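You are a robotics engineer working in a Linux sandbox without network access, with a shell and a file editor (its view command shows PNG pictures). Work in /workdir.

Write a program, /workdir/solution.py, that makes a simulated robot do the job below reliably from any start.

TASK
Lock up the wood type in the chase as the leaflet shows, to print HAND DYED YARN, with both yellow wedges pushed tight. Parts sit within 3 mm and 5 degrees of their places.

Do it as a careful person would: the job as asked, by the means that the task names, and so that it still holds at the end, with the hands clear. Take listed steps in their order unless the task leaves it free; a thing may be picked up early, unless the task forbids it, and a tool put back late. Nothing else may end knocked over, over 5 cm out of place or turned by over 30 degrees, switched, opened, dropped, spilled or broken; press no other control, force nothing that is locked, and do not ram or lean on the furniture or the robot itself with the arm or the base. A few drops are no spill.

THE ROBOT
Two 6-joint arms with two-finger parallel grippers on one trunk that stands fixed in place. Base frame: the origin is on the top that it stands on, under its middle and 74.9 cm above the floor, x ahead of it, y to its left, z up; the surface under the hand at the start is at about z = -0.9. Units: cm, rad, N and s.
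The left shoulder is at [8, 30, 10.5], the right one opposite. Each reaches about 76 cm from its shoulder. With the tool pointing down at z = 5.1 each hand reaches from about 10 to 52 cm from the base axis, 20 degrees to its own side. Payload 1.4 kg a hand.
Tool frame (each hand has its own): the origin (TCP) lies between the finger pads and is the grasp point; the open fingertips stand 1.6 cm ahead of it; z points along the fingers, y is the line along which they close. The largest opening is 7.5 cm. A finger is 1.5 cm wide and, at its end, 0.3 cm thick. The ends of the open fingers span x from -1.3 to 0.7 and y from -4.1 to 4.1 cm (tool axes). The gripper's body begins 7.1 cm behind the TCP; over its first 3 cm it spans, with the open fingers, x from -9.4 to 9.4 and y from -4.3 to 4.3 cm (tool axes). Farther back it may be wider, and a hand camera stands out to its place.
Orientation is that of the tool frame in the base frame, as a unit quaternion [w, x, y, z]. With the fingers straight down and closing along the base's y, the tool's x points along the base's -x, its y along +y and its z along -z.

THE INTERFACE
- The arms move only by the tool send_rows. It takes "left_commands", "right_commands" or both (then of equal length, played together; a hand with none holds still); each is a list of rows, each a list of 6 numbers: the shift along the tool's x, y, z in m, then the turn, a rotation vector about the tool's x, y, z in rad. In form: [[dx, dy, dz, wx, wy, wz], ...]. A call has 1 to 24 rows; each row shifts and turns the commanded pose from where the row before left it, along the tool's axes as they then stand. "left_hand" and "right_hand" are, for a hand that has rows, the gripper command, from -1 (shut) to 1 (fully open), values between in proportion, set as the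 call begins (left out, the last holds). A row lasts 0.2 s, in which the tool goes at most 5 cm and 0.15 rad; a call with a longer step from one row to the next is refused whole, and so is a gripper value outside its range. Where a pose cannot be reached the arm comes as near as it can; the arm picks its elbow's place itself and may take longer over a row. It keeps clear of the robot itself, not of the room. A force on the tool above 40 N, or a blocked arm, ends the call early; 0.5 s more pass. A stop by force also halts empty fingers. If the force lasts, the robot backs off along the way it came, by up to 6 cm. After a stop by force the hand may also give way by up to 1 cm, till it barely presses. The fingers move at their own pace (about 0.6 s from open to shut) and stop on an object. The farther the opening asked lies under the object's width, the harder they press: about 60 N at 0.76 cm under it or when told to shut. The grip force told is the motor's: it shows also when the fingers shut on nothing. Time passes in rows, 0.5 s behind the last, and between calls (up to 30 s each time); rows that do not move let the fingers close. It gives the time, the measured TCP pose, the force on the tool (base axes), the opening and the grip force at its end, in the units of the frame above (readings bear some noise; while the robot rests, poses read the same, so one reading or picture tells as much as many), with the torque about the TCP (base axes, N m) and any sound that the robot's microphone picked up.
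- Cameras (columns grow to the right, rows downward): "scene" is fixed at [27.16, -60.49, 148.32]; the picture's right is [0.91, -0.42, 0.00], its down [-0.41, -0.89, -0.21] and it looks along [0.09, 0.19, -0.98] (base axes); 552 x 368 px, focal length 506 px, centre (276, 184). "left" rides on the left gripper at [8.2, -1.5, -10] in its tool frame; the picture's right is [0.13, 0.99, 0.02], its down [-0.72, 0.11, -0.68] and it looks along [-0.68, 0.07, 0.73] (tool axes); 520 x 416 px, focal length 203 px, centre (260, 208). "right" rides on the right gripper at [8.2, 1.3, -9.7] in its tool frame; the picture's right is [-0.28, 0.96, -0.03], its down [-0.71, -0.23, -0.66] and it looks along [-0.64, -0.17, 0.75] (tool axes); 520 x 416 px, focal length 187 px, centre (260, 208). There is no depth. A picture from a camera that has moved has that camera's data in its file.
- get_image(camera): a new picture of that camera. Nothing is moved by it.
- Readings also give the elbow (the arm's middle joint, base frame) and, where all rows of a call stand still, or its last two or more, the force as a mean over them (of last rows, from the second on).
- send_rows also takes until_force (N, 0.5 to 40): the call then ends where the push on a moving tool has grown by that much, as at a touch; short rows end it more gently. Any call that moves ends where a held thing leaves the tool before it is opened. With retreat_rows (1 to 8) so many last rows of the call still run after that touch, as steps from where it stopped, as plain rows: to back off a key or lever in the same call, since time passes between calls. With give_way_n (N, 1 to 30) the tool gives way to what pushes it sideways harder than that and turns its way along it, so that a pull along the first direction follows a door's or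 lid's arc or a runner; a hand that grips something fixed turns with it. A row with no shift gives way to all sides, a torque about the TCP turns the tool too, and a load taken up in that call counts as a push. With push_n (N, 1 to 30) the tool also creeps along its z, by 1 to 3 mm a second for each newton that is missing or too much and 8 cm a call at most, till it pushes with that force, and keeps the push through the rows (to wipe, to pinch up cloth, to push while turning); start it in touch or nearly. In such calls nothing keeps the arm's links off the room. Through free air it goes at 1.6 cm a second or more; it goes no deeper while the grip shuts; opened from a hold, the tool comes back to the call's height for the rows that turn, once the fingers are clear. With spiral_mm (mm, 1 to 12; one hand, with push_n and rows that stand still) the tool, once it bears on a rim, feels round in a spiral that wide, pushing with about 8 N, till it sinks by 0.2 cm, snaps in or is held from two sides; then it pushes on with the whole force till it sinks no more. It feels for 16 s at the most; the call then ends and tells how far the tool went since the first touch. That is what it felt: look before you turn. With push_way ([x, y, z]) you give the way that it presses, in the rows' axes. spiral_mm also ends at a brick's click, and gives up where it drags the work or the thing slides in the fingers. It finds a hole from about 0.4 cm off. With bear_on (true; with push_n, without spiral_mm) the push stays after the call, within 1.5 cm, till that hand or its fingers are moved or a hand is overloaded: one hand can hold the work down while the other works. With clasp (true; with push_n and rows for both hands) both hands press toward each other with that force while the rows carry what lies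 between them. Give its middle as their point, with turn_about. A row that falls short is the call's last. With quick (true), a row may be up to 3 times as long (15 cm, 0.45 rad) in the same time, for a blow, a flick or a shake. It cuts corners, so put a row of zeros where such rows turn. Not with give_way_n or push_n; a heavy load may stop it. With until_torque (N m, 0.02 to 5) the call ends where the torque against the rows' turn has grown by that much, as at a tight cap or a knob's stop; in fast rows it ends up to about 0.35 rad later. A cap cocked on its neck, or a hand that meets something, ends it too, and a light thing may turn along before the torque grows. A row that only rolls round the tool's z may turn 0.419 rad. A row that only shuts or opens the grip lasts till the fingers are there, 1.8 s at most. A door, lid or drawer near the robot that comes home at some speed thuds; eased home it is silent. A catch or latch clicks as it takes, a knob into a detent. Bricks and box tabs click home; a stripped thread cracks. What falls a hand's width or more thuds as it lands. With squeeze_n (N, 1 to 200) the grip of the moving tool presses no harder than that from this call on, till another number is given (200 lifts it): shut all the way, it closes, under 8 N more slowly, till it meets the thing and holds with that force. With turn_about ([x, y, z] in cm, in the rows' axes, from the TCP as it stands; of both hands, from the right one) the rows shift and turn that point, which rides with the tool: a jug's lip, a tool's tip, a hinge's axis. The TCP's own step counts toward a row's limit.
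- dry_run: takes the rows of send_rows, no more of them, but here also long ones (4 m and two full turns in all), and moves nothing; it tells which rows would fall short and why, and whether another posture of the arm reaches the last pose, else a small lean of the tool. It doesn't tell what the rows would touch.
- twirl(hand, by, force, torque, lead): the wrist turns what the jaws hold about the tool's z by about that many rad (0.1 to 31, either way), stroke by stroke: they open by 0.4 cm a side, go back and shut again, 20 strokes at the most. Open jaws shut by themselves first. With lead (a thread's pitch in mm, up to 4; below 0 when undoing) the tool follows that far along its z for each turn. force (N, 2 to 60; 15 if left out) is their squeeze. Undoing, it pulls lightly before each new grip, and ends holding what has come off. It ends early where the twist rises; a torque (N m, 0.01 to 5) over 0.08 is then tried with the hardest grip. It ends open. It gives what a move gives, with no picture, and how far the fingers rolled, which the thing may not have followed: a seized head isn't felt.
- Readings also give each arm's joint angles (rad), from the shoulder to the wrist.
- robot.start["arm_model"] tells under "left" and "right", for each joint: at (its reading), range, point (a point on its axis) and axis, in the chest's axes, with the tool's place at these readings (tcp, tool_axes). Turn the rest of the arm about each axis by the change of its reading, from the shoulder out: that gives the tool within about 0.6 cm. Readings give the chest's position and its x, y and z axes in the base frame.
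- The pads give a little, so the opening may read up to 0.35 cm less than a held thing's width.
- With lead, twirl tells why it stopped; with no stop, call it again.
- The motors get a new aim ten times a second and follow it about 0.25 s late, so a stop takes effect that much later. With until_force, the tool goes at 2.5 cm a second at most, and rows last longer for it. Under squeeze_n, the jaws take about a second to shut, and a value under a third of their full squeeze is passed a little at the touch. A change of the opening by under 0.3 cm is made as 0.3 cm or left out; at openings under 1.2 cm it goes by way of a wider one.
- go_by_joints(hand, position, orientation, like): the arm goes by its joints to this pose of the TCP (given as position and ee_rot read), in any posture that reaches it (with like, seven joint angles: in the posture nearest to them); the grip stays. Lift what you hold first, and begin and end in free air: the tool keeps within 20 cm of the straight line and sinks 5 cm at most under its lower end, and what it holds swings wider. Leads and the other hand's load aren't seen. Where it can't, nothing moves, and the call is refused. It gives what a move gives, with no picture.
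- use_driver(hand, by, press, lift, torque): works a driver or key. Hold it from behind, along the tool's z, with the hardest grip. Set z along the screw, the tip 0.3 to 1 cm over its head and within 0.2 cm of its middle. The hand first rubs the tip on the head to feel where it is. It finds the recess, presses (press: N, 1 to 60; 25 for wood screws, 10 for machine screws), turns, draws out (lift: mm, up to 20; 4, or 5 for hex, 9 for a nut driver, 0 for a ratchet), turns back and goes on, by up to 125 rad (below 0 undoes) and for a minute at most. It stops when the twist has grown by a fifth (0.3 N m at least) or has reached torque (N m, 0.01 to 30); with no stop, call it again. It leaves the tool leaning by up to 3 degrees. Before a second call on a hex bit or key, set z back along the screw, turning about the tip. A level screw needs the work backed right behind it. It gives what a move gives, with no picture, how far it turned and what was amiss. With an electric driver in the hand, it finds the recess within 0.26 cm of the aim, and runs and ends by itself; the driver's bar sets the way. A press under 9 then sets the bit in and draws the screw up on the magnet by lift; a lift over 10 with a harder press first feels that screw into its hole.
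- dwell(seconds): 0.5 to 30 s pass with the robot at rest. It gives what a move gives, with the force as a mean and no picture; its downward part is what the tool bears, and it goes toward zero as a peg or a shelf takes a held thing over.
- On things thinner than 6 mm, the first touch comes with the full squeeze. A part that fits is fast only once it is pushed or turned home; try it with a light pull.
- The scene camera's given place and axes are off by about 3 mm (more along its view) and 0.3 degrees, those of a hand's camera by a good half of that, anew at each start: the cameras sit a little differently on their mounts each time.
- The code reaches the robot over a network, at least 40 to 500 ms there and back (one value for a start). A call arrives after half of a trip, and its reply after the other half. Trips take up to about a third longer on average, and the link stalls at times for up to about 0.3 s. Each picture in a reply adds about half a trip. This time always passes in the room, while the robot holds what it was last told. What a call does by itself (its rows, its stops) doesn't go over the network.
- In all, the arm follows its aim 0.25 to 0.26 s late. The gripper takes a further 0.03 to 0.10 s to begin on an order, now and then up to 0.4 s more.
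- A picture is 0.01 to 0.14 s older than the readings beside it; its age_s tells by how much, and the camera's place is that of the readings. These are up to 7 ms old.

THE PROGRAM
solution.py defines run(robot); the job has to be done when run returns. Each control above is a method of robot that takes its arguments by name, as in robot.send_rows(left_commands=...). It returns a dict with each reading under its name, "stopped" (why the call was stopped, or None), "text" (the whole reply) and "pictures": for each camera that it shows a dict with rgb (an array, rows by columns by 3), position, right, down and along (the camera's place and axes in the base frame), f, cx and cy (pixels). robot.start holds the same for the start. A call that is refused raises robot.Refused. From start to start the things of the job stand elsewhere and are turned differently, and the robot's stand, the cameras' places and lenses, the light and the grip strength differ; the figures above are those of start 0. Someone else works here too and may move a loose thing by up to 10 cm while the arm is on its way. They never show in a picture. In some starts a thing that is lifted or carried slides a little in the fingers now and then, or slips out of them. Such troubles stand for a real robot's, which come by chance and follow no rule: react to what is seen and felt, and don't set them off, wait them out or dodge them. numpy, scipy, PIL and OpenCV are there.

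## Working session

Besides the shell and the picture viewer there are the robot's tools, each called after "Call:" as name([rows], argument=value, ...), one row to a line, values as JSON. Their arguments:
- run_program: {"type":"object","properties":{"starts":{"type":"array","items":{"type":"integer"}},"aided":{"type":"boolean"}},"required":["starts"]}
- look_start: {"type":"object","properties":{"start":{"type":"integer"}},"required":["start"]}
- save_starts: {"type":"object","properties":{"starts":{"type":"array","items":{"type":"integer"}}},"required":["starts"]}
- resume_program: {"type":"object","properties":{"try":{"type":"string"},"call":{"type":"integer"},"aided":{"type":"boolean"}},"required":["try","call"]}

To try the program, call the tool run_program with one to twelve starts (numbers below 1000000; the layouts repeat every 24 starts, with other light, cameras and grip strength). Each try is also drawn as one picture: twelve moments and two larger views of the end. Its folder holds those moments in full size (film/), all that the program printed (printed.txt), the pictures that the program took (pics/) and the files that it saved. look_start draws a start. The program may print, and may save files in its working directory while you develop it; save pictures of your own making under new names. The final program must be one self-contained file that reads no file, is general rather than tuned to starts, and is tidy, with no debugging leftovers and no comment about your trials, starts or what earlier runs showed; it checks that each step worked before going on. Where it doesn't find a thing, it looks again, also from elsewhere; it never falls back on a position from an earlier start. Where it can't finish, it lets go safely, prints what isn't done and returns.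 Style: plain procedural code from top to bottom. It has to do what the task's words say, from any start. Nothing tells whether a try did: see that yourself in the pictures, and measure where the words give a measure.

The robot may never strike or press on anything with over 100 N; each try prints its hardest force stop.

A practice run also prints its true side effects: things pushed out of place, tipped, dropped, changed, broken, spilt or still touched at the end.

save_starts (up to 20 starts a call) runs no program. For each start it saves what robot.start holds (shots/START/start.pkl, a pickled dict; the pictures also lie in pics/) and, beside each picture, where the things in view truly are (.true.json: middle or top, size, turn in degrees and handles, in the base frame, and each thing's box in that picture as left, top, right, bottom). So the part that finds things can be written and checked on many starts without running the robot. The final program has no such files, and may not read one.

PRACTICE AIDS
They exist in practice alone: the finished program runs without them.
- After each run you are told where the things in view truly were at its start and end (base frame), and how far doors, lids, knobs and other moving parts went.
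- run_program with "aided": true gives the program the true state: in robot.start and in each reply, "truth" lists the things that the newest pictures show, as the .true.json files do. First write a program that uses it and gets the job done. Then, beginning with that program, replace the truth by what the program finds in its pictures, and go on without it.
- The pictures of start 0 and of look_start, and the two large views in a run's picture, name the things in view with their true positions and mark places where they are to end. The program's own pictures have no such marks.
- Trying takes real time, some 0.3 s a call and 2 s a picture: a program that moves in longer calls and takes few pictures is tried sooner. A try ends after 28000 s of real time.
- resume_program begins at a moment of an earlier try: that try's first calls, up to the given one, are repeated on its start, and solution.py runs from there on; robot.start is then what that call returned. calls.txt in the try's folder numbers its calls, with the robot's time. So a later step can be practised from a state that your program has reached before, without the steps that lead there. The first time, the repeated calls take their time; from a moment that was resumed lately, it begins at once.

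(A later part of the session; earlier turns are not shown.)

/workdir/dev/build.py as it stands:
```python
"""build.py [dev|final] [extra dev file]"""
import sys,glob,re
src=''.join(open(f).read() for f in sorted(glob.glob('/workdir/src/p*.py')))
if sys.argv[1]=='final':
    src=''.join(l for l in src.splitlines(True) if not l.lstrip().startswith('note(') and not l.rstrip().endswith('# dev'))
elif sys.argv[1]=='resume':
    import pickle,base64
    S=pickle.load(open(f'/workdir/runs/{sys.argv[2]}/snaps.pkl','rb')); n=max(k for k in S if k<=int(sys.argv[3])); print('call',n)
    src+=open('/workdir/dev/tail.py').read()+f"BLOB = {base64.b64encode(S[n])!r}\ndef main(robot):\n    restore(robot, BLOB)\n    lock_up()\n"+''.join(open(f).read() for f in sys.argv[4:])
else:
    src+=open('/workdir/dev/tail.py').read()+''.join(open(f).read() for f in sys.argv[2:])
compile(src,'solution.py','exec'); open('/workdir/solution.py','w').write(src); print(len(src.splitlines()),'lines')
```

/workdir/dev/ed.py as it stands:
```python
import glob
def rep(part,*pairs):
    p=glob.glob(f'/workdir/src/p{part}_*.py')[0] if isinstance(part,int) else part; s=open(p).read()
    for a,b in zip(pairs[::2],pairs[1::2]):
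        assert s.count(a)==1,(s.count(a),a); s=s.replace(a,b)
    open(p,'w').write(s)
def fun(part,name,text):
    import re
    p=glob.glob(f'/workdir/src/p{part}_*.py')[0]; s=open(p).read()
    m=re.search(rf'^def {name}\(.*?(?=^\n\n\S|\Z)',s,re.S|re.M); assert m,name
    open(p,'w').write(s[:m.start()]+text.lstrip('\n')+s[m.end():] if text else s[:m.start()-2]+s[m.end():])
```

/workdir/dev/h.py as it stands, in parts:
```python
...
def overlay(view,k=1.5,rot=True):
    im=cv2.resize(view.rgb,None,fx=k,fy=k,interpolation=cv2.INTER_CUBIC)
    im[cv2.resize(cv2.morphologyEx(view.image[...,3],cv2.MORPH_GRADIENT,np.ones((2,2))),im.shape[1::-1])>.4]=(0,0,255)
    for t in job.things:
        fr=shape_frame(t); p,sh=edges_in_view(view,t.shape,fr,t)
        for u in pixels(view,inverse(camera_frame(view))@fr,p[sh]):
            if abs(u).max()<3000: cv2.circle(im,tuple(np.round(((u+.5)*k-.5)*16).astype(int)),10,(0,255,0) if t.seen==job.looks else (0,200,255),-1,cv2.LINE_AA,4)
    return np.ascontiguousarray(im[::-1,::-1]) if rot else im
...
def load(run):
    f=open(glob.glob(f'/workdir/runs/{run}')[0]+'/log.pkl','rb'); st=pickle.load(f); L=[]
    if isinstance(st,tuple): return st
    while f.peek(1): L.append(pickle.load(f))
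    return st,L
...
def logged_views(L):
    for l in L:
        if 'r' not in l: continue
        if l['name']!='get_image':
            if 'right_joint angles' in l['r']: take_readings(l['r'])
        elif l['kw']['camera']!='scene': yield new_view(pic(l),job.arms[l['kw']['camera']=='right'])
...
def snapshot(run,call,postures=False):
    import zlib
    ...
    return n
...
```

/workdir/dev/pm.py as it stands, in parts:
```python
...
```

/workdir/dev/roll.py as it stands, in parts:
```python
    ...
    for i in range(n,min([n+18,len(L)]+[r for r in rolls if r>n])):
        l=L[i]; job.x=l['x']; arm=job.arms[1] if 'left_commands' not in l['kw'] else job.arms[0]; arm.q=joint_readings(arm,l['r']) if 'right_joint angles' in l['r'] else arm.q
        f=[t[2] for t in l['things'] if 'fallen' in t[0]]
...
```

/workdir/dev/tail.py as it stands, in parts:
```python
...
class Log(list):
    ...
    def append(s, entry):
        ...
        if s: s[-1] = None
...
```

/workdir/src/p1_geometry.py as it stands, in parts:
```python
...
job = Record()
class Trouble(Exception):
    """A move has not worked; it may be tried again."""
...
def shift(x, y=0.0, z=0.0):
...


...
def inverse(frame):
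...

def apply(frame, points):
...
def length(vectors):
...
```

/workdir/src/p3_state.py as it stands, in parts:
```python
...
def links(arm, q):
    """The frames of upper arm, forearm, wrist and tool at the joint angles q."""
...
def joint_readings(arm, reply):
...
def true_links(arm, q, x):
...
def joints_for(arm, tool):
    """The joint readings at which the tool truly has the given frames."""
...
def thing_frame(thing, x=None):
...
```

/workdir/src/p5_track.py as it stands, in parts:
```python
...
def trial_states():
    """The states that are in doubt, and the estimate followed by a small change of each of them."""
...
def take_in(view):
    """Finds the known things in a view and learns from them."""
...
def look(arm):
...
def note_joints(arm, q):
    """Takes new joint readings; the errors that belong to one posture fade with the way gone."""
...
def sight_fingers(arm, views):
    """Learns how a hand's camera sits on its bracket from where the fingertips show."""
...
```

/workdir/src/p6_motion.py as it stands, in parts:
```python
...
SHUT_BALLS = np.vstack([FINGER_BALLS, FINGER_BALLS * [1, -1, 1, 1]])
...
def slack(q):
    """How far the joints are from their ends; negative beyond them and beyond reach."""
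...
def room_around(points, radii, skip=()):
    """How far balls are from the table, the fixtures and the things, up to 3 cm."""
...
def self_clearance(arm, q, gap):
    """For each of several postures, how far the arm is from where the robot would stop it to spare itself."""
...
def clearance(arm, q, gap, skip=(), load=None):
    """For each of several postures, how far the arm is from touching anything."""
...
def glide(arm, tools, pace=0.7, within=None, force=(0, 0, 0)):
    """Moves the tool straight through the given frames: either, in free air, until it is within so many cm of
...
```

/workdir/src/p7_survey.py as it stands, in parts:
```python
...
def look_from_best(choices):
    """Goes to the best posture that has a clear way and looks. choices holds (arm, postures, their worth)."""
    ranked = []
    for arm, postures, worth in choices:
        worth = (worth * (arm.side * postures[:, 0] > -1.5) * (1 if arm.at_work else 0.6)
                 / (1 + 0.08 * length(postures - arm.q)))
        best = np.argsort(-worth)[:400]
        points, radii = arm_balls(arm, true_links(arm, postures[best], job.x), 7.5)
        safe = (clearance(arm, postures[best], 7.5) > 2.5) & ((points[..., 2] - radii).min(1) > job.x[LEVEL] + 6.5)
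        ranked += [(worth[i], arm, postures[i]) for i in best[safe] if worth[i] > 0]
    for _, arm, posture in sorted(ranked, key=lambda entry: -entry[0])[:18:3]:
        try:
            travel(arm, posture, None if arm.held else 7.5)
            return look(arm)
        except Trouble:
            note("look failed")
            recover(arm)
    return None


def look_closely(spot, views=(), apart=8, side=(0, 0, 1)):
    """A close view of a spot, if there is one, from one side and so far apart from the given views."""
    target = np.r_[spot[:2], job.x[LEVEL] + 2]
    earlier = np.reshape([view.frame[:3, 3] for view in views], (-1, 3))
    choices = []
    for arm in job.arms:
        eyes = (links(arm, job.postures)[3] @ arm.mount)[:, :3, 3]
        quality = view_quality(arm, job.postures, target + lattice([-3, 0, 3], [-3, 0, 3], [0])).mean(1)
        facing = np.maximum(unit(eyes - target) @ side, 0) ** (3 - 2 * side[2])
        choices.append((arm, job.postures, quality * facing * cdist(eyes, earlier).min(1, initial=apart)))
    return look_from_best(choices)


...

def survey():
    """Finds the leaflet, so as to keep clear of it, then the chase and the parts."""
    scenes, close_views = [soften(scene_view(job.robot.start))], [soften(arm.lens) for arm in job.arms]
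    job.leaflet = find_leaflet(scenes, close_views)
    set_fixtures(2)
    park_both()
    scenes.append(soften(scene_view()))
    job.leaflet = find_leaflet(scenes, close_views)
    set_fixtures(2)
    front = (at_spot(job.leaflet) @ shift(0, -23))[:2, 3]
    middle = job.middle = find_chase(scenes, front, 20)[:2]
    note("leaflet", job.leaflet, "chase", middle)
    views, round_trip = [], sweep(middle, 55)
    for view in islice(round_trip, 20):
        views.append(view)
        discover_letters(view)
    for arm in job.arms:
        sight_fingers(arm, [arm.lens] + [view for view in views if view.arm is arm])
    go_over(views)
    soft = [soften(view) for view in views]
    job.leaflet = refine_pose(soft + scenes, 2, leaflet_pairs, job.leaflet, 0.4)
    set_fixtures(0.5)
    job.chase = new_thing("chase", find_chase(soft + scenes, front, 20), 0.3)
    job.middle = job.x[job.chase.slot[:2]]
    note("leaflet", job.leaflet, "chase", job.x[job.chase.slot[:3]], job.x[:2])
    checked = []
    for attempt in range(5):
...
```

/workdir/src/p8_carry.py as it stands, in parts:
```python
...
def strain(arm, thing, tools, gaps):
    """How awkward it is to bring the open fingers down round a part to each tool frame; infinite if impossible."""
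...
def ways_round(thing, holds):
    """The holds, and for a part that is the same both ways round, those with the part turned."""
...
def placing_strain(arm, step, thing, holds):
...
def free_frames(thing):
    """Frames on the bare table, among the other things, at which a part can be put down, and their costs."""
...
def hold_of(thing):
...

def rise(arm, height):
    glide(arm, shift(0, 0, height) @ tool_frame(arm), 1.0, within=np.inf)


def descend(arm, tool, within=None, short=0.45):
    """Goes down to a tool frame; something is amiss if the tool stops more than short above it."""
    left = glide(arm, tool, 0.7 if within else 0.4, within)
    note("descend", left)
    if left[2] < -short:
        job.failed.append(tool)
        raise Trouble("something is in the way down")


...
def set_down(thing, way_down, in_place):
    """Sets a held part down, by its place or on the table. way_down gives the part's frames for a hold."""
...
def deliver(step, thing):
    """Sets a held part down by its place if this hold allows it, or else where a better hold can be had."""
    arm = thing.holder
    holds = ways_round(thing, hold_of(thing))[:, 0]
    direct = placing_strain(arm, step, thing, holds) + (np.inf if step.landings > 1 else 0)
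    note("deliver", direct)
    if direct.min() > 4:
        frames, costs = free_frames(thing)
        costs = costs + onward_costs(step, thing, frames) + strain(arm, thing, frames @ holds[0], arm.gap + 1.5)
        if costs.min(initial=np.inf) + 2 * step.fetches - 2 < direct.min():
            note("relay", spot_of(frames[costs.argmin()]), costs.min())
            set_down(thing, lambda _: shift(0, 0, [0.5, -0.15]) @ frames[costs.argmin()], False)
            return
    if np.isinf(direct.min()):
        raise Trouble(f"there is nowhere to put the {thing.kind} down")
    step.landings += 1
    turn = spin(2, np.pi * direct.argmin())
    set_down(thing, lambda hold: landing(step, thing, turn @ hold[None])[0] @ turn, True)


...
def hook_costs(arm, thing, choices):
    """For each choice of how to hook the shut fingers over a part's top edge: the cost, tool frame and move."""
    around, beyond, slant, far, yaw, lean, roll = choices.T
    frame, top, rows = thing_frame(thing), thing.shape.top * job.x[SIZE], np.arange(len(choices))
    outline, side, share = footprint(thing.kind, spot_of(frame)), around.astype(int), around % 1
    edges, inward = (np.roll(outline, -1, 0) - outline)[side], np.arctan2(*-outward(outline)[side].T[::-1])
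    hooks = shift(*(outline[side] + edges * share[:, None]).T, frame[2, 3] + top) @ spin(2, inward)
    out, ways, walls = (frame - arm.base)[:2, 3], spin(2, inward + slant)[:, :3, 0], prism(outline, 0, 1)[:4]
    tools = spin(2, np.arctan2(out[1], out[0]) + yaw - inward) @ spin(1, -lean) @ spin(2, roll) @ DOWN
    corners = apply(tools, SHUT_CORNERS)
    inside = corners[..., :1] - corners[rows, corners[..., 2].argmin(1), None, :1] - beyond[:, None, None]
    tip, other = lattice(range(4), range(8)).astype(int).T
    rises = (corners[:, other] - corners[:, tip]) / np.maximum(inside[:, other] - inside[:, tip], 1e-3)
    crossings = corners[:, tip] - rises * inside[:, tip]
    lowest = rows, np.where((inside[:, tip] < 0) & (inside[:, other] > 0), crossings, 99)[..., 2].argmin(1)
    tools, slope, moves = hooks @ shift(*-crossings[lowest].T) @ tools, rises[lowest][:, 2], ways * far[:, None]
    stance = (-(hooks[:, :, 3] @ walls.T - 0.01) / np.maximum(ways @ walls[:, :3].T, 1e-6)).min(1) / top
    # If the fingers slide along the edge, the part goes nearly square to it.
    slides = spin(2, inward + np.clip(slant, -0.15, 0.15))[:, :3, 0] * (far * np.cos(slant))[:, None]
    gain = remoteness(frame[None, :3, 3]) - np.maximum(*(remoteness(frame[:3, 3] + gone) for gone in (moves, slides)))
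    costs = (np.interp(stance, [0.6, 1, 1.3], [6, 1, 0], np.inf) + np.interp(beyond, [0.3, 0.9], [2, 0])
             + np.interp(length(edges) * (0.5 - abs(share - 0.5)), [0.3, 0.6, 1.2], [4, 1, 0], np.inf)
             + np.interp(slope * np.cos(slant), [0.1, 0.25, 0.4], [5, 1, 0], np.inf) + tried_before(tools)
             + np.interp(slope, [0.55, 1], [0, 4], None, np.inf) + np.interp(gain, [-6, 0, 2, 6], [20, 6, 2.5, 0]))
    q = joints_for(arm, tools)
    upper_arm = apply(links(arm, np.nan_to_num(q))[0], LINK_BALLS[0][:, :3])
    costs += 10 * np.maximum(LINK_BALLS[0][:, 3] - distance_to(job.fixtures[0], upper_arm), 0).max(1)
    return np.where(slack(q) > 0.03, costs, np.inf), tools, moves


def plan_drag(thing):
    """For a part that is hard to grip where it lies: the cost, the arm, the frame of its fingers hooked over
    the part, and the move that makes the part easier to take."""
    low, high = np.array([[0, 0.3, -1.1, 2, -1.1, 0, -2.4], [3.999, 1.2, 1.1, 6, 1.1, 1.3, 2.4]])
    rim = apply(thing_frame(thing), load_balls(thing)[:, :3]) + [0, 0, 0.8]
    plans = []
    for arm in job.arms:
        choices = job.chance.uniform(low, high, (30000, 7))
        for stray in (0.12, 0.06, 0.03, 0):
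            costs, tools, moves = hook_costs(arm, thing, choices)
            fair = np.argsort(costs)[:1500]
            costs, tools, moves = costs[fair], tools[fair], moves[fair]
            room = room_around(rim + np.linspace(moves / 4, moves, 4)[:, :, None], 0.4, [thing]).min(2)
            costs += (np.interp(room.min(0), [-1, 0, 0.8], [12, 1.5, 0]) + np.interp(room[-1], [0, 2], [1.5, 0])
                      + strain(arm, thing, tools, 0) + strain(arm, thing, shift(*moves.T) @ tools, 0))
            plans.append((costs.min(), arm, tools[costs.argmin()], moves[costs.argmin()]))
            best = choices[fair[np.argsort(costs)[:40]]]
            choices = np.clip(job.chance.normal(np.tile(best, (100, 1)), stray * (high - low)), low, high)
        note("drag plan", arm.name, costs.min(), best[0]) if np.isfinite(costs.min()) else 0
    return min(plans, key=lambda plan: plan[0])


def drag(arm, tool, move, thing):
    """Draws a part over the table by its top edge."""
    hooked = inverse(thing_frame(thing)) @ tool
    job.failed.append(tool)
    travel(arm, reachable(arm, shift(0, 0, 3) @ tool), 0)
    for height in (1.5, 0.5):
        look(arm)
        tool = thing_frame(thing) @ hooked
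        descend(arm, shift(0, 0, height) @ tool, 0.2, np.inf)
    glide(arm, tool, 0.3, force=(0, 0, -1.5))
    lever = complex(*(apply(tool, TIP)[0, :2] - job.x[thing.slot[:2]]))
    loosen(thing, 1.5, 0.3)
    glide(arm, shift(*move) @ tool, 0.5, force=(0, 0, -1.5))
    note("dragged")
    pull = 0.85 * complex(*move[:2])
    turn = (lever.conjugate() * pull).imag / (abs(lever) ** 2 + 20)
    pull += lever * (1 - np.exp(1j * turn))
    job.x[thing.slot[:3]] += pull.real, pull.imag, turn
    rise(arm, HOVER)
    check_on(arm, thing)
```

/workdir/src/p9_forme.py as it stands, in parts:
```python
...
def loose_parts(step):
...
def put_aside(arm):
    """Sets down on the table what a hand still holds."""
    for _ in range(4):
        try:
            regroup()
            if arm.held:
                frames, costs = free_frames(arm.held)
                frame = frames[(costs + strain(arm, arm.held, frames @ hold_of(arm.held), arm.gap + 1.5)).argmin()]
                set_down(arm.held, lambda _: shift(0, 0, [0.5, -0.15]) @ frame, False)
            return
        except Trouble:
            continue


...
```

```bash
cd /workdir && awk '$1>=506 && $1<=523' runs/051_start1200/notes.txt | cut -c1-120; tail -n 14 runs/051_start1200/notes.txt | cut -c1-120; cat > /tmp/w.py <<'E'
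exec(open('/workdir/dev/h.py').read())
np.set_printoptions(legacy='1.25')
for c in (518,524):
    print(snapshot('051_start1200',c)); step=job.steps[13]; thing=step.thing; arm=thing.holder; h=hold_of(thing); print(h,arm.gap,step.landings)
    frames,costs=free_frames(thing); print(len(frames)); s=strain(arm,thing,frames@h,arm.gap+1.5); print(np.sort(s)[:5], (slack(joints_for(arm,frames@h))>.03).sum(), placing_strain(arm,step,thing,h[None]))
    q=joints_for(arm,frames@h); q=q[slack(q)>.03]; print(np.sort(clearance(arm,q,arm.gap+1.5,[thing]))[::-1][:10])
E
python /tmp/w.py; python dev/pm.py 051_start1200 512 524 1 4
```

```text
506 off Y loose
506 fetch Y [ 67.67 -19.79  -0.76] right 8.81 at [-0.07 -0.59  2.28] z [ 0.08  0.66 -0.75] y [-1.   0.  -0.1]
507 anchor [-0.   -0.01  0.    0.    0.    0.  ]
513 descend [0.09 0.01 0.11]
516 descend [ 0.07 -0.1   0.19]
517 grip Y 3.74 3.72
518 deliver [8.99]
520 slid -0.29 0.26 0.25
521 descend [ 0.06 -0.05  0.06]
522 slid -0.36 0.26 0.24
523 descend [-0.03 -0.02  0.02]
523 TROUBLE the Y sits badly in the fingers
524 deliver [inf]
524 TROUBLE there is nowhere to put the Y down
524 deliver [inf]
524 TROUBLE there is nowhere to put the Y down
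524 deliver [inf]
524 TROUBLE there is nowhere to put the Y down
524 deliver [inf]
524 TROUBLE there is nowhere to put the Y down
527 slid 0.41 0.34 0.32
530 descend [0.05 0.06 0.12]
531 slid -0.08 0.25 0.25
532 descend [-0.03  0.07  0.06]
533 descend [ 0.09  0.08 -0.06]
534 descend [ 0.04 -0.05 -0.25]
518
[[ 0.07 -1.    0.08 -0.07]
 [-0.75 -0.    0.66 -0.59]
 [-0.66 -0.1  -0.75  1.93]
 [ 0.    0.    0.    1.  ]] 3.72 0
350
[7.29 7.29 7.29 7.3  7.3 ] 165 [8.99]
[0.07 0.07 0.07 0.07 0.07 0.07 0.07 0.07 0.07 0.07]
524
[[ 0.07 -1.    0.08 -0.07]
 [-0.75  0.    0.66 -0.59]
 [-0.66 -0.1  -0.75  1.57]
 [ 0.    0.    0.    1.  ]] 3.72 1
350
[inf inf inf inf inf] 165 [inf]
[-0.29 -0.29 -0.29 -0.29 -0.29 -0.29 -0.29 -0.29 -0.29 -0.29]
3
```

View /workdir/v/a.png

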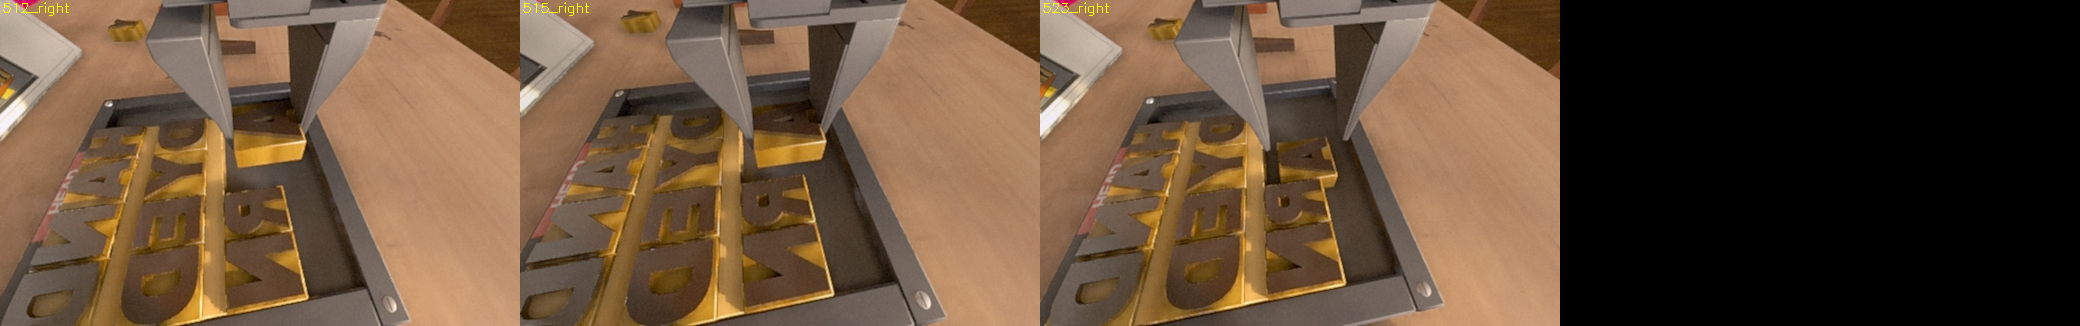

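```bash
cd /workdir && for r in runs/*start18 runs/*start42 runs/*start66; do [ -f $r/notes.txt ] && { echo == $r; grep -E "(fetch|drag) D \[ ?1[0-9]\.[0-9 ]* +-(2|3)" -A3 $r/notes.txt | cut -c1-140 | head -14; }; done; sed -n 1,119p src/p1_geometry.py | grep -n "def \|^[A-Z]"; ls runs/051_start306/pics | tail -12 | tr '\n' ' '
```

```text
== runs/021_start18
323 drag D [ 13.96 -29.63  -2.54] 4.71 4.09 [0.12 6.   0.  ]
328 descend [-0.07 -0.09  0.24]
330 descend [-0.02 -0.07 -0.26]
331 hooked True [-0.22 -0.02  0.03]
--
334 fetch D [ 13.81 -24.51  -2.45] right 7.25 at [-0.19  0.21  2.62] z [ 0.21 -0.24 -0.95] y [-0.98  0.   -0.22]
339 STOP None _force: 0.0 right_joint angles: [0.063, -0.283, 0.0, 2.445, 1.295, 1.489, 0.981] right_elbow: [0.61, -30.31, 35.92] right hand
339 TROUBLE the arm fell short
340 off D loose
340 fetch D [ 14.01 -24.52  -2.46] right 7.87 at [-1.02 -0.17  2.68] z [ 0.46  0.19 -0.87] y [-0.   -0.98 -0.22]
343 descend [0.03 0.11 0.06]
345 descend [ 0.08  0.02 -0.1 ]
346 grip D 4.04 4.13
== runs/036_start42
718 drag D [ 13.98 -29.71  -2.5 ] 4.66 4.24 [0.55 4.66 0.  ]
724 descend [0.02 0.04 0.08]
726 descend [ 0.    0.01 -0.18]
727 hooked True [ 0.06 -0.12 -0.02]
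--
730 fetch D [ 13.81 -25.78  -2.36] right 7.71 at [0.   0.81 2.21] z [-0.   -0.24 -0.97] y [-1.  0.  0.]
733 STOP stopped in row 16 (right hand): the arm was blocked (arm near the robot's body); the commanded pose is now the measured one _force:
733 TROUBLE stopped in row 16 (right hand): the arm was blocked (arm near the robot's body); the commanded pose is now the measured one
734 off D loose
--
734 drag D [ 13.81 -25.78  -2.36] 5.96 5.23 [0.47 5.98 0.  ]
737 anchor [ 0.01  0.   -0.01  0.   -0.01 -0.  ]
740 descend [ 0.05 -0.04  0.04]
743 descend [ 0.15  0.07 -0.16]
3:The hand cameras find the parts. One Kalman filter keeps the parts' places together with the errors of the
7:Units are cm, rad and N. A frame is a 4 x 4 matrix, a spot is (x, y, yaw).
31:def shift(x, y=0.0, z=0.0):
38:def spin(axis, angle):
48:def scaled(factor):
54:def nudged(v):
59:def at_spot(spot):
64:def spot_of(frame):
68:def inverse(frame):
72:def apply(frame, points):
76:def wrap(angle, period=2 * np.pi):
80:def length(vectors):
84:def unit(vectors):
88:def lattice(*axes):
92:def spread(reach, step):
97:def rectangle(width, height):
101:def outward(outline):
106:def grown(outline, margin):
110:def prism(outline, low, high):
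117:def distance_to(planes, points):
331_right.json 331_right.png 333_right.json 333_right.png 339_right.json 339_right.png 350_left.json 350_left.png 357_left.json 357_left.png 363_left.json 363_left.png 
```

```bash
cd /workdir && awk '$1>=304 && $1<=321' runs/051_start306/notes.txt | cut -c1-120; cat > /tmp/w.py <<'E'
exec(open('/workdir/dev/h.py').read())
np.set_printoptions(legacy='1.25')
run='051_start306'; st,L=load(run); n=snapshot(run,304); ims=[]
for i,l in enumerate(L[296:322],296):
    if 'r' in l:
        r=l['r']; print(i,l['name'],r.get('left_position'),r.get('left_wrist_force'),[(t['centre'],t['yaw']) for t in r.get('truth',[]) if 'letter d' in t['name'] and t['centre'][0]<20])
for v in logged_views(L[n:322]):
    take_in(v); ims.append(overlay(v,1.3))
cv2.imwrite('v/a.png',np.hstack(ims)[...,::-1])
E
python /tmp/w.py
```

```text
304 off D loose
304 drag plan left 7.56 [ 1.77  0.74  0.67  4.17 -0.73  0.92  1.38]
304 TROUBLE the D cannot be reached
304 off D loose
304 drag plan left 7.06 [ 1.84  0.74  0.78  4.09 -0.68  0.95  0.98]
304 drag D [ 14.2  -29.79  -2.52] inf 6.69 [0.37 5.52 0.  ]
314 descend [ 0.43  0.16 -1.16]
317 descend [-0.05 -0.05  0.01]
319 dragged
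321 off D loose
321 drag plan left 35.69 [ 2.45  1.01 -0.88  5.29 -0.92  0.91 -1.06]
321 TROUBLE the D cannot be reached
296 send_rows [23.93, 45.02, 40.35] [-0.9, -0.3, 0.2] [([14.5, -29.5, 0.4], -144.0)]
297 get_image None None [([14.5, -29.5, 0.4], -144.0)]
298 send_rows [23.92, 45.02, 40.36] [1.4, -0.7, -0.6] [([14.5, -29.5, 0.4], -144.0)]
299 go_by_joints [23.92, 45.02, 40.36] [0.6, -0.2, 0.5] [([14.5, -29.5, 0.4], -144.0)]
300 send_rows [23.92, 45.02, 40.36] [0.1, 0.6, 1.0] [([14.5, -29.5, 0.4], -144.0)]
301 go_by_joints [23.92, 45.02, 40.36] [1.1, 0.3, 0.7] [([14.5, -29.5, 0.4], -144.0)]
302 send_rows [23.92, 45.02, 40.36] [-0.1, 0.0, 0.8] [([14.5, -29.5, 0.4], -144.0)]
303 go_by_joints [23.92, 45.02, 40.36] [-0.2, -0.3, 0.3] [([14.5, -29.5, 0.4], -144.0)]
304 send_rows [23.92, 45.02, 40.36] [-0.3, 0.0, 0.9] [([14.5, -29.5, 0.4], -144.0)]
305 send_rows [41.84, -2.51, 17.43] [-0.7, 1.4, -1.0] [([14.5, -29.5, 0.4], -144.0)]
306 send_rows [13.96, -31.81, 5.56] [2.7, -6.4, 0.4] [([14.4, -29.6, 0.4], -144.0)]
307 get_image None None [([14.4, -29.6, 0.4], -144.0)]
308 send_rows [13.74, -31.91, 5.3] [2.4, -5.8, 2.9] [([14.3, -29.7, 0.7], -143.0)]
309 send_rows [13.81, -31.95, 5.26] [1.5, -5.2, 2.9] [([14.3, -29.7, 0.8], -143.0)]
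310 send_rows [13.88, -31.89, 5.18] [-1.9, 4.5, 3.3] [([14.3, -29.7, 0.7], -143.0)]
311 send_rows [13.96, -31.92, 5.24] [0.7, -3.5, 3.9] [([14.4, -29.7, 0.7], -143.0)]
312 send_rows [13.91, -31.95, 5.17] [-0.2, 0.0, 3.0] [([14.4, -29.7, 0.8], -143.0)]
313 send_rows [14.01, -31.9, 5.27] [3.0, -6.6, 4.9] [([14.4, -29.7, 0.7], -143.0)]
314 get_image None None [([14.5, -29.7, 0.7], -143.0)]
315 send_rows [14.1, -34.48, 5.01] [2.7, -7.0, 2.4] [([14.4, -30.9, 1.6], -136.0)]
316 send_rows [13.81, -34.22, 4.67] [-2.2, 7.2, -0.1] [([14.1, -29.5, 0.4], -125.0)]
317 send_rows [13.8, -33.97, 3.46] [1.3, 0.4, 2.1] [([14.0, -29.3, 0.4], -126.0)]
318 send_rows [14.14, -29.16, 3.18] [-1.1, 0.6, -0.6] [([12.6, -27.6, 0.4], -126.0)]
319 send_rows [13.98, -28.99, 6.4] [1.7, -3.6, 0.2] [([12.4, -27.4, 0.4], -123.0)]
320 get_image None None [([12.4, -27.4, 0.4], -123.0)]
321 send_rows [13.9, -28.78, 7.34] [1.9, -2.6, 0.7] [([12.4, -27.4, 0.4], -123.0)]
```

View /workdir/v/a.png

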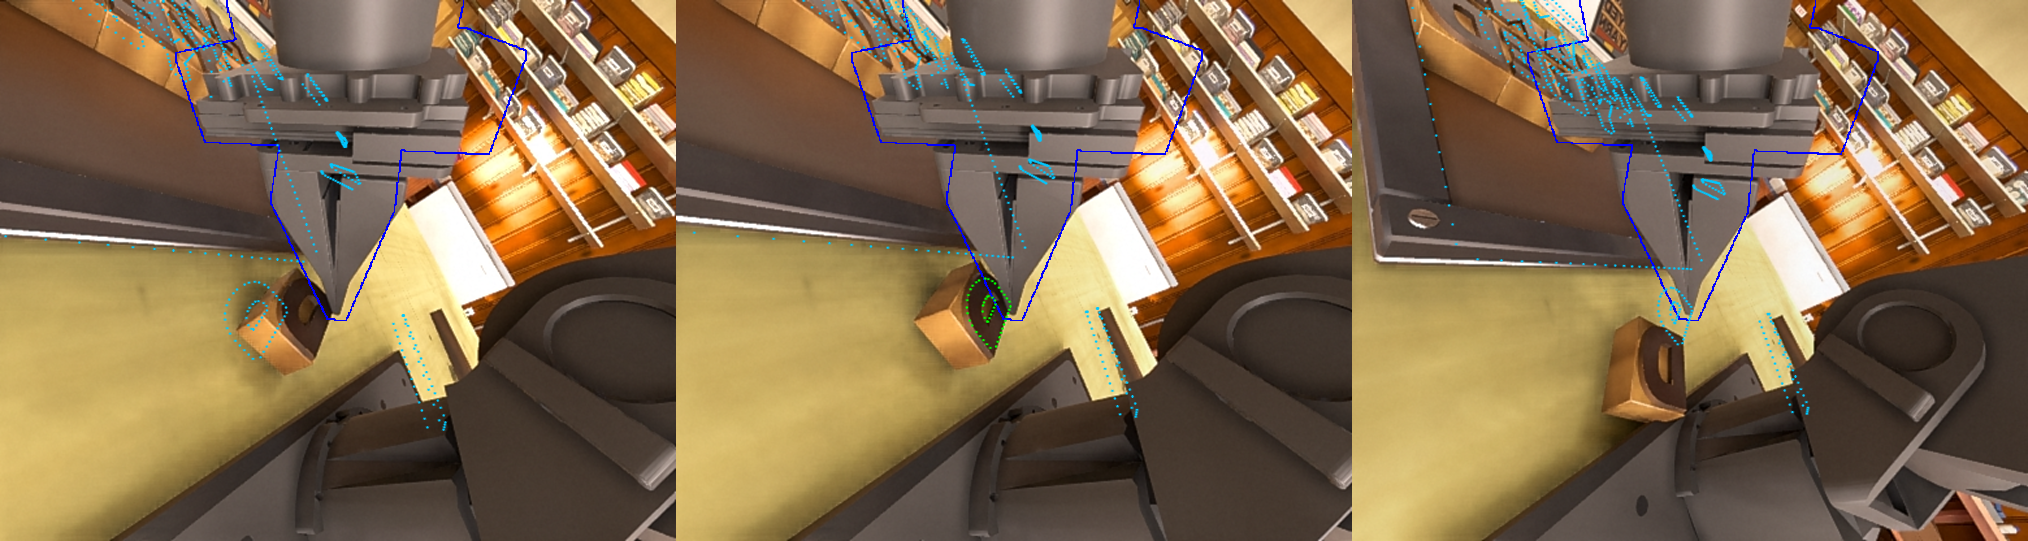

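```bash
cd /workdir && cat > /tmp/w.py <<'E'
exec(open('/workdir/dev/h.py').read())
np.set_printoptions(legacy='1.25')
run='051_start306'; st,L=load(run)
for i,l in enumerate(L[321:],321):
    if 'r' in l and l['name']!='get_image':
        r=l['r']; print(i,l['name'],r.get('left_position'),len(l['kw'].get('left_commands',[])),r['text'].split('right_elbow')[-1][20:260].replace('\n',' '))
print(snapshot(run,304)); a=job.arms[0]
print(len([l for l in L[:304] if l['name']=='get_image' and l['kw']['camera']=='left']))
q=joint_readings(a,L[306]['r']); open_,trials=trial_states(); note_joints(a,q); P=true_links(a,q,trials)[3][:,:3,3]; J=(P[1:]-P[0])/1e-5; print(np.sqrt(np.diag(J.T@job.cov[np.ix_(open_,open_)]@J)),P[0],links(a,q)[3][:3,3])
print(self_clearance(a,np.array([joint_readings(a,L[k]['r']) for k in (306,315,317,318,319,321)]),0))
E
python /tmp/w.py; sed -n 1,141p src/p3_state.py | sed -n '1,100p'
```

```text
321 send_rows [13.9, -28.78, 7.34] 9 .8] left joints allow a turn about the tool's z of: [1.571, -1.222] chest position: [0.0, 0.01, 10.49] chest axes: [[1.0, 0.0, 0.0], [0.0, 1.0, 0.0], [0.0, 0.0, 1.0]] stops so far: 1
322 send_rows [12.64, -30.15, 6.58] 11 .8] left joints allow a turn about the tool's z of: [0.873, 0.0] chest position: [0.0, 0.01, 10.49] chest axes: [[1.0, 0.0, 0.0], [0.0, 1.0, 0.0], [0.0, 0.0, 1.0]] stops so far: 1
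326 go_by_joints [12.62, -30.01, 6.46] 0 .8] chest position: [0.0, 0.01, 10.49] chest axes: [[1.0, 0.0, 0.0], [0.0, 1.0, 0.0], [0.0, 0.0, 1.0]] stops so far: 1
327 send_rows [12.69, -30.07, 6.89] 9 .8] left joints allow a turn about the tool's z of: [1.047, 0.0] chest position: [0.0, 0.01, 10.49] chest axes: [[1.0, 0.0, 0.0], [0.0, 1.0, 0.0], [0.0, 0.0, 1.0]] stops so far: 1
331 go_by_joints [12.71, -29.98, 6.79] 0 .8] chest position: [0.0, 0.01, 10.49] chest axes: [[1.0, 0.0, 0.0], [0.0, 1.0, 0.0], [0.0, 0.0, 1.0]] stops so far: 1
332 send_rows [12.7, -29.98, 6.9] 9 .8] left joints allow a turn about the tool's z of: [1.047, 0.0] chest position: [0.0, 0.01, 10.49] chest axes: [[1.0, 0.0, 0.0], [0.0, 1.0, 0.0], [0.0, 0.0, 1.0]] stops so far: 1
336 go_by_joints [12.69, -29.86, 6.82] 0 .8] chest position: [0.0, 0.01, 10.49] chest axes: [[1.0, 0.0, 0.0], [0.0, 1.0, 0.0], [0.0, 0.0, 1.0]] stops so far: 1
337 send_rows [12.51, -29.79, 6.34] 11 .8] left joints allow a turn about the tool's z of: [0.175, 0.0] chest position: [0.0, 0.01, 10.49] chest axes: [[1.0, 0.0, 0.0], [0.0, 1.0, 0.0], [0.0, 0.0, 1.0]] stops so far: 1
341 go_by_joints [12.5, -29.58, 6.11] 0 .8] chest position: [0.0, 0.01, 10.49] chest axes: [[1.0, 0.0, 0.0], [0.0, 1.0, 0.0], [0.0, 0.0, 1.0]] stops so far: 1
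342 send_rows [12.62, -29.51, 6.33] 10 .8] left joints allow a turn about the tool's z of: [0.873, 0.0] chest position: [0.0, 0.01, 10.49] chest axes: [[1.0, 0.0, 0.0], [0.0, 1.0, 0.0], [0.0, 0.0, 1.0]] stops so far: 1
344 go_by_joints [12.55, -29.39, 6.47] 0 .8] chest position: [0.0, 0.01, 10.49] chest axes: [[1.0, 0.0, 0.0], [0.0, 1.0, 0.0], [0.0, 0.0, 1.0]] stops so far: 1
345 send_rows [12.58, -29.53, 6.97] 9 .8] left joints allow a turn about the tool's z of: [1.047, 0.0] chest position: [0.0, 0.01, 10.49] chest axes: [[1.0, 0.0, 0.0], [0.0, 1.0, 0.0], [0.0, 0.0, 1.0]] stops so far: 1
349 go_by_joints [12.56, -29.45, 6.92] 0 .8] chest position: [0.0, 0.01, 10.49] chest axes: [[1.0, 0.0, 0.0], [0.0, 1.0, 0.0], [0.0, 0.0, 1.0]] stops so far: 1
350 send_rows [43.83, 14.2, 24.0] 19 .8] left joints allow a turn about the tool's z of: [2.618, -1.571] chest position: [0.0, 0.01, 10.49] chest axes: [[1.0, 0.0, 0.0], [0.0, 1.0, 0.0], [0.0, 0.0, 1.0]] stops so far: 1
351 send_rows [24.05, 45.21, 40.23] 18 .8] left joints allow a turn about the tool's z of: [2.269, -2.269] chest position: [0.0, 0.01, 10.49] chest axes: [[1.0, 0.0, 0.0], [0.0, 1.0, 0.0], [0.0, 0.0, 1.0]] stops so far: 1
352 send_rows [24.06, 45.2, 40.23] 0 .89] right joints allow a turn about the tool's z of: [2.269, -2.269] chest position: [0.0, 0.01, 10.49] chest axes: [[1.0, 0.0, 0.0], [0.0, 1.0, 0.0], [0.0, 0.0, 1.0]] stops so far: 1
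304
0
[1.04 0.99 1.2 ] [ 13.99 -31.78   5.47] [ 13.99 -31.78   5.47]
[-0.04  0.52 -0.28  0.05 -0.19 -0.27]


# ---------------------------------------------------------------- the arms' kinematics

DOWN = spin(1, np.pi)
FLANGE = DOWN @ shift(4.4, 0, 16.63)


def links(arm, q):
    """The frames of upper arm, forearm, wrist and tool at the joint angles q."""
    upper = arm.base @ spin(2, q[..., 0]) @ shift(2) @ spin(1, q[..., 1])
    fore = upper @ shift(0, 0, 26.4) @ spin(1, q[..., 2] - np.pi / 2)
    wrist = fore @ shift(24.5, 0, 6) @ spin(1, q[..., 3] - np.pi / 2) @ shift(0, 0, -7.4)
    return upper, fore, wrist, wrist @ spin(0, q[..., 4]) @ spin(2, q[..., 5]) @ FLANGE


def solve_joints(arm, tool):
    """The joint angles for tool frames; NaN beyond reach."""
    pivot = inverse(arm.base) @ tool @ inverse(FLANGE)
    yaw = np.arctan2(pivot[..., 1, 3], pivot[..., 0, 3])
    m = spin(2, -yaw) @ pivot
    pitch = np.arctan2(m[..., 0, 2], m[..., 2, 2])
    out, up = m[..., 0, 3] - 2 + 7.4 * np.sin(pitch), m[..., 2, 3] + 7.4 * np.cos(pitch)
    span, a, b = np.hypot(out, up), 26.4, np.hypot(24.5, 6)
    with np.errstate(invalid="ignore"):
        shoulder = np.arctan2(out, up) - np.arccos((a * a + span * span - b * b) / (2 * a * span))
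        elbow = np.pi - np.arccos((a * a + b * b - span * span) / (2 * a * b)) + np.arctan2(6, 24.5)
    return np.stack([yaw, shoulder, elbow, pitch - shoulder - elbow + np.pi,
                     -np.arcsin(np.clip(m[..., 1, 2], -1, 1)), np.arctan2(m[..., 1, 0], m[..., 1, 1])], -1)


# ---------------------------------------------------------------- what is known: the filter's state

LEVEL, SIZE = 0, 1
WOBBLE = np.radians([0.12, 0.18, 0.18, 0.3, 0.2, 0.2])


def new_states(values, doubts):
    first = len(job.x)
    job.x = np.append(job.x, values)
    job.cov = np.pad(job.cov, (0, len(values)))
    slot = np.arange(first, len(job.x))
    job.cov[slot, slot] = np.square(doubts)
    return slot


def new_errors(doubts):
    return new_states(np.zeros(len(doubts)), doubts)


def joint_readings(arm, reply):
    q = reply[arm.name + "_joint angles"]
    return np.array([-arm.side * q[0], q[1], q[3], q[4], arm.side * (q[5] - np.pi / 2), arm.side * q[6]])


def given_frame(picture):
    frame = shift(*picture["position"])
    frame[:3, :3] = np.transpose([picture["right"], picture["down"], picture["along"]])
    return frame


def new_arm(name, side, start):
    arm = Record(name=name, side=side, base=shift(6, 30 * side, 10.48), held=None, bias=np.zeros(6),
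                 unsent=np.zeros(6), adrift=False, at_work=False)
    arm.q = arm.aim = arm.parked = joint_readings(arm, start)
    arm.gap = start[name + "_finger_gap"]
    arm.mount = inverse(links(arm, arm.q)[3]) @ given_frame(start["pictures"][name])
    arm.offset = new_errors(np.radians([0.5, 0.6, 0.6, 2.5, 2, 2]))
    arm.sag = new_errors(np.radians([0.1, 0.4, 0.6, 0.5, 0.4, 0.1]))
    arm.wobble = new_errors(WOBBLE)
    arm.stand = new_errors([0.7, 0.7, 0, 0.4, 0.01, 0.01])
    arm.bracket = new_errors([0.22, 0.22, 0.005, 0.25, 0.005, 0.005])
    return arm


def joint_errors(arm, q, x):
    fore = np.sin(q[..., 1] + q[..., 2] - 0.24) - 1
    load = np.stack([q[..., 0], np.sin(q[..., 1]) - 0.5 + fore, fore, np.sin(q[..., 1:4].sum(-1)), q[..., 4],
                     q[..., 5]], -1)
    return x[..., arm.offset] + x[..., arm.wobble] + x[..., arm.sag] * load


def stand_error(arm, x):
    return arm.base @ nudged(x[..., arm.stand]) @ inverse(arm.base)


def true_links(arm, q, x):
    stand = stand_error(arm, x)
    return [stand @ frame for frame in links(arm, q + joint_errors(arm, q, x))]


def tool_frame(arm, x=None):
    return true_links(arm, arm.q, job.x if x is None else x)[3]


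def joints_for(arm, tool):
    """The joint readings at which the tool truly has the given frames."""
    q = solve_joints(arm, inverse(stand_error(arm, job.x)) @ tool)
    return q - joint_errors(arm, q, job.x)
```

```bash
cd /workdir && sed -n 176,257p src/p8z_fallen.py; python - <<'E'
exec(open('dev/ed.py').read())
rep('src/p7_survey.py',
'''def look_closely(spot, views=(), apart=8, side=(0, 0, 1)):''','''def look_closely(spot, views=(), apart=8, side=(0, 0, 1), arms=None):''',
'''    choices = []
    for arm in job.arms:
        eyes''','''    choices = []
    for arm in arms or job.arms:
        eyes''',
'''def survey():''','''def take_bearings(arm, views):
    """Learns an arm's errors. If it has taken few of the views, it adds some of the letters nearest to it."""
    own = [view for view in views if view.arm is arm]
    spots = sorted((job.x[thing.slot[:2]] for thing in job.things), key=lambda spot: length(spot - [30, 30 * arm.side]))
    for spot in spots[:max(5 - len(own), 0)]:
        if view := look_closely(spot, own, 16, arms=[arm]):
            own.append(view)
            views.append(view)
    sight_fingers(arm, [arm.lens] + own)


def survey():''',
'''        sight_fingers(arm, [arm.lens] + [view for view in views if view.arm is arm])
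    go_over''','''        take_bearings(arm, views)
    go_over''')
rep('src/p8_carry.py',
'''def rise(arm, height):''','''def planning_hold(thing):
    """The hold of a held part, raised if the fingers seem to reach nearly to its foot, which cannot be helped."""
    tips = apply(hold_of(thing), SHUT_BALLS[:, :3] + np.sign(SHUT_BALLS[:, :3]) * [0, thing.holder.gap / 2 + 0.75, 0])
    return shift(0, 0, max(0.4 - (tips[:, 2] - SHUT_BALLS[:, 3]).min(), 0)) @ hold_of(thing)


def rise(arm, height):''',
'''    holds = ways_round(thing, hold_of(thing))[:, 0]''','''    holds = ways_round(thing, planning_hold(thing))[:, 0]''',
'''the cost, tool frame and move."""''','''the cost, the tool frame, its move,
    and the part's move if the fingers slide along the edge."""''',
'''    # If the fingers slide along the edge, the part goes nearly square to it.
''','',
'''    return np.where(slack(q) > 0.03, costs, np.inf), tools, moves
''','''    return np.where(slack(q) > 0.03, costs, np.inf), tools, moves, slides
''',
'''            costs, tools, moves = hook_costs(arm, thing, choices)
            fair = np.argsort(costs)[:1500]
            costs, tools, moves = costs[fair], tools[fair], moves[fair]
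            room = room_around(rim + np.linspace(moves / 4, moves, 4)[:, :, None], 0.4, [thing]).min(2)
            costs += (np.interp(room.min(0), [-1, 0, 0.8], [12, 1.5, 0]) + np.interp(room[-1], [0, 2], [1.5, 0])
''','''            costs, tools, moves, slides = hook_costs(arm, thing, choices)
            fair = np.argsort(costs)[:1500]
            costs, tools, moves = costs[fair], tools[fair], moves[fair]
            gone = np.array([*np.linspace(moves / 4, moves, 4), slides[fair]])
            room = room_around(rim + gone[:, :, None], 0.4, [thing]).min(2)
            costs += (np.interp(room.min(0), [-1, 0, 0.8], [12, 1.5, 0]) + np.interp(room[-2:].min(0), [0, 2], [1.5, 0])
''',
'''        look(arm)
        tool = thing_frame(thing) @ hooked
        descend''','''        look(arm)
        if thing.seen < job.looks - 2 and thing.poor_sights < 2:
            thing.poor_sights, thing.misses = thing.poor_sights + 1, 9
            raise Trouble(f"the {thing.kind} does not show")
        if length((thing_frame(thing) @ hooked - tool)[:3, 3]) > 1.5:
            raise Trouble(f"the {thing.kind} has moved")
        tool = thing_frame(thing) @ hooked
        descend''')
rep('src/p9_forme.py','''                frame = frames[(costs + strain(arm, arm.held, frames @ hold_of(arm.held), arm.gap + 1.5)).argmin()]
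                set_down(arm.held, lambda _: shift(0, 0, [0.5, -0.15]) @ frame, False)''',
'''                costs = costs + strain(arm, arm.held, frames @ planning_hold(arm.held), arm.gap + 1.5)
                set_down(arm.held, lambda _: shift(0, 0, [0.5, -0.15]) @ frames[costs.argmin()], False)''')
E
grep -n "def new_thing" -A12 src/p3_state.py
```

```text
def find_lost():
    while job.lost:
        kind, middle, stray = job.lost.pop()
        if not (stray and find_fallen(kind, middle, stray) or search_for(kind, middle, 15, 5)):
            for offset in [0, *(9 * COMPASS[::2, :2])]:
                if find_fallen(kind, middle + offset, 4):
                    break


def quarter_turns(arm, thing, hold, frames, costs):
    """The cost and the frame for setting a fallen part down at one of the frames, if possible turned so that it
    tips upright. A long part would come to lie on a finger, so it is rolled over afterwards."""
    half_width, half_height = thing.shape.outline[:, 0].max() * job.x[SIZE], thing.shape.top / 2 * job.x[SIZE]
    plans, costs = [(np.inf, None)], costs + 0.4 * remoteness(frames[:, :3, 3])
    turns = [] if upright_kind(thing) in FAMILIES[1] else [(1.57, 0), (1.4, 0.3), (1.25, 1), (1.12, 2.5), (1.0, 5)]
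    for angle, cost in [*turns, (0, 30)]:
        turned = (shift(0, 0, half_width * np.sin(angle) + half_height * np.cos(angle))
                  @ spin(1, -angle) @ shift(0, 0, -half_height))
        if (turned @ hold)[2, 2] < -0.3 and len(frames):
            total = (cost + costs
                     + strain(arm, thing, shift(0, 0, 0.5) @ frames @ turned @ hold, grip_widths(thing, hold) + 0.5))
            plans.append((total.min(), frames[total.argmin()] @ turned))
    return min(plans, key=lambda plan: plan[0])


def plan_turn(thing):
    """Like plan_pick, for giving a fallen part a quarter turn."""
    yaw, tilt, along = lattice(np.arange(4) * np.pi / 2, spread(0.9, 0.15),
                               spread(1, 1) * 0.25 * thing.shape.outline.max()).T
    height = np.maximum(thing.shape.top / 2 * job.x[SIZE], 1.05 + 0.2 * abs(tilt))
    holds = shift(0, 0, height) @ spin(2, yaw) @ shift(along) @ DOWN @ spin(1, -tilt) @ shift(0, 0, -1.1)
    holds = holds[grip_widths(thing, holds) < 5.5]
    (frames, detours), plans = free_frames(thing), [(np.inf, None, None, np.inf)]
    for arm in job.arms:
        tools = thing_frame(thing) @ holds
        costs = (strain(arm, thing, tools, grip_widths(thing, holds) + 1.5)
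                 + 2 * tried_before(tools) + 3 * abs(holds[:, 0, 1]))
        for i in np.argsort(costs + 4 * holds[:, 0, 2])[:min(np.isfinite(costs).sum(), 12)]:
            plans.append((costs[i] + quarter_turns(arm, thing, holds[i], frames, detours)[0],
                          arm, holds[i], costs.min() - 3))
    return min(plans, key=lambda plan: plan[0])


def turn_up(thing):
    """Sets a held, fallen part down with a quarter turn."""
    cost, frame = quarter_turns(thing.holder, thing, hold_of(thing), *free_frames(thing))
    if np.isinf(cost):
        raise Trouble(f"there is nowhere to put the {upright_kind(thing)} down")
    note("turn", cost, frame[:3, 3], frame[2, 2])
    set_down(thing, lambda _: shift(0, 0, [0.7, 0.1]) @ frame, False)
    if frame[2, 2] < 0.9:
        lose(thing, 1.5)


def roll_over(thing):
    """Rolls a long, fallen part over one edge, with the shut fingers on its top. False if there is no room."""
    half, top = thing.shape.outline[:, 0].max() * job.x[SIZE], thing.shape.top * job.x[SIZE]
    sides = [np.pi] if "taper fallen on face 1" in thing.kind else [0, np.pi]
    side, yaw, lean, tilt, along = lattice(sides, [-np.pi / 2, np.pi / 2],
                                           [0, 0.15, 0.3], spread(0.6, 0.15), spread(3, 1.5)).T
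    edges, fingers = (spin(2, side) @ shift(half),
                      spin(1, lean) @ spin(0, tilt) @ spin(2, yaw) @ DOWN @ shift(0, 0, -1.6))
    strokes = edges @ shift([[-0.6], [2.6]], along, [[top], [top - 0.75]]) @ fingers
    room = room_around(apply(thing_frame(thing) @ edges, lattice([top], spread(7, 1), [1.2])), 0, [thing]).min(1)
    first, last = thing_frame(thing) @ strokes
    awkward = (np.interp(room, [0.3, 1.1], [3, 0], np.inf) + 3 * tilt ** 2
               + 0.2 * along ** 2 + job.chance.random(len(room)))
    costs = np.array([awkward + strain(arm, thing, first, 0) + strain(arm, thing, last, 0) for arm in job.arms])
    note("roll", costs.min())
    if costs.min() > 12:
        return False
    arm, stroke = job.arms[costs.min(1).argmin()], strokes[:, costs.min(0).argmin()]
    travel(arm, reachable(arm, shift(0, 0, 3) @ thing_frame(thing) @ stroke[0]), 0)
    for height in (1.5, 0.5):
        look(arm)
        descend(arm, shift(0, 0, height) @ thing_frame(thing) @ stroke[0], 0.15, np.inf)
    for tool, force in zip(thing_frame(thing) @ stroke, (3, 9 if top < 2 * half else 5)):
        glide(arm, tool, 0.25, force=(0, 0, -force))
    rise(arm, HOVER)
    lose(thing, 1.5 if "taper" in thing.kind else 0)
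    return True
102:def new_thing(kind, spot, doubt, score=0.0):
103-    """A thing's states are x, y, yaw, its height over the table and two tilts."""
104-    thing = Record(kind=kind, shape=SHAPES[kind], holder=None, grip=None, score=score, trust=score, misses=0,
105-                   seen=-1, empty_grips=0, poor_holds=0, seated=False, certain=False)
106-    thing.slot = new_states([*spot, 0, 0, 0], [doubt, doubt, 0.15, 0, 0, 0])
107-    job.things.append(thing)
108-    return thing
109-
110-
111-def reset_doubt(thing, doubts):
112-    job.cov[thing.slot] = job.cov[:, thing.slot] = 0
113-    job.cov[thing.slot, thing.slot] = np.square(doubts)
114-
```

```bash
cd /workdir && python - <<'E'
exec(open('dev/ed.py').read())
rep('src/p8_carry.py',
'''        if thing.seen < job.looks - 2 and thing.poor_sights < 2:
            thing.poor_sights, thing.misses = thing.poor_sights + 1, 9
''','''        if thing.seen < job.looks - 2:
            thing.misses = 9
''',
'''    hooked = inverse(thing_frame(thing)) @ tool
    job.failed.append(tool)
''','''    hooked = inverse(thing_frame(thing)) @ tool
''',
'''    glide(arm, tool, 0.3, force=(0, 0, -1.5))
''','''    job.failed.append(tool)
    glide(arm, tool, 0.3, force=(0, 0, -1.5))
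''')
E
python dev/build.py dev; cat > /tmp/w.py <<'E'
exec(open('/workdir/dev/h.py').read())
np.set_printoptions(legacy='1.25')
print(snapshot('051_start1200',524)); step=job.steps[13]; thing=step.thing; arm=thing.holder; h=planning_hold(thing)
frames,costs=free_frames(thing); s=strain(arm,thing,frames@h,arm.gap+1.5); print(np.sort(s)[:5], placing_strain(arm,step,thing,h[None]))
print(snapshot('051_start306',298)); step=job.steps[8]; thing=loose_parts(step)[0]
for k in range(3): print(plan_drag(thing)[3])
E
python /tmp/w.py
```

```text
2783 lines
524
[0.86 0.86 0.86 0.86 0.86] [8.64]
298
drag plan left 7.56 [ 1.86  0.82  0.14  2.07 -0.76  1.01  1.36]
[1.5  1.43 0.  ]
drag plan left 7.94 [ 1.84  0.77  0.27  2.   -0.71  1.01  1.13]
[1.26 1.55 0.  ]
drag plan left 7.55 [ 1.84  0.98  0.21  2.11 -0.75  1.    1.25]
[1.42 1.56 0.  ]
```

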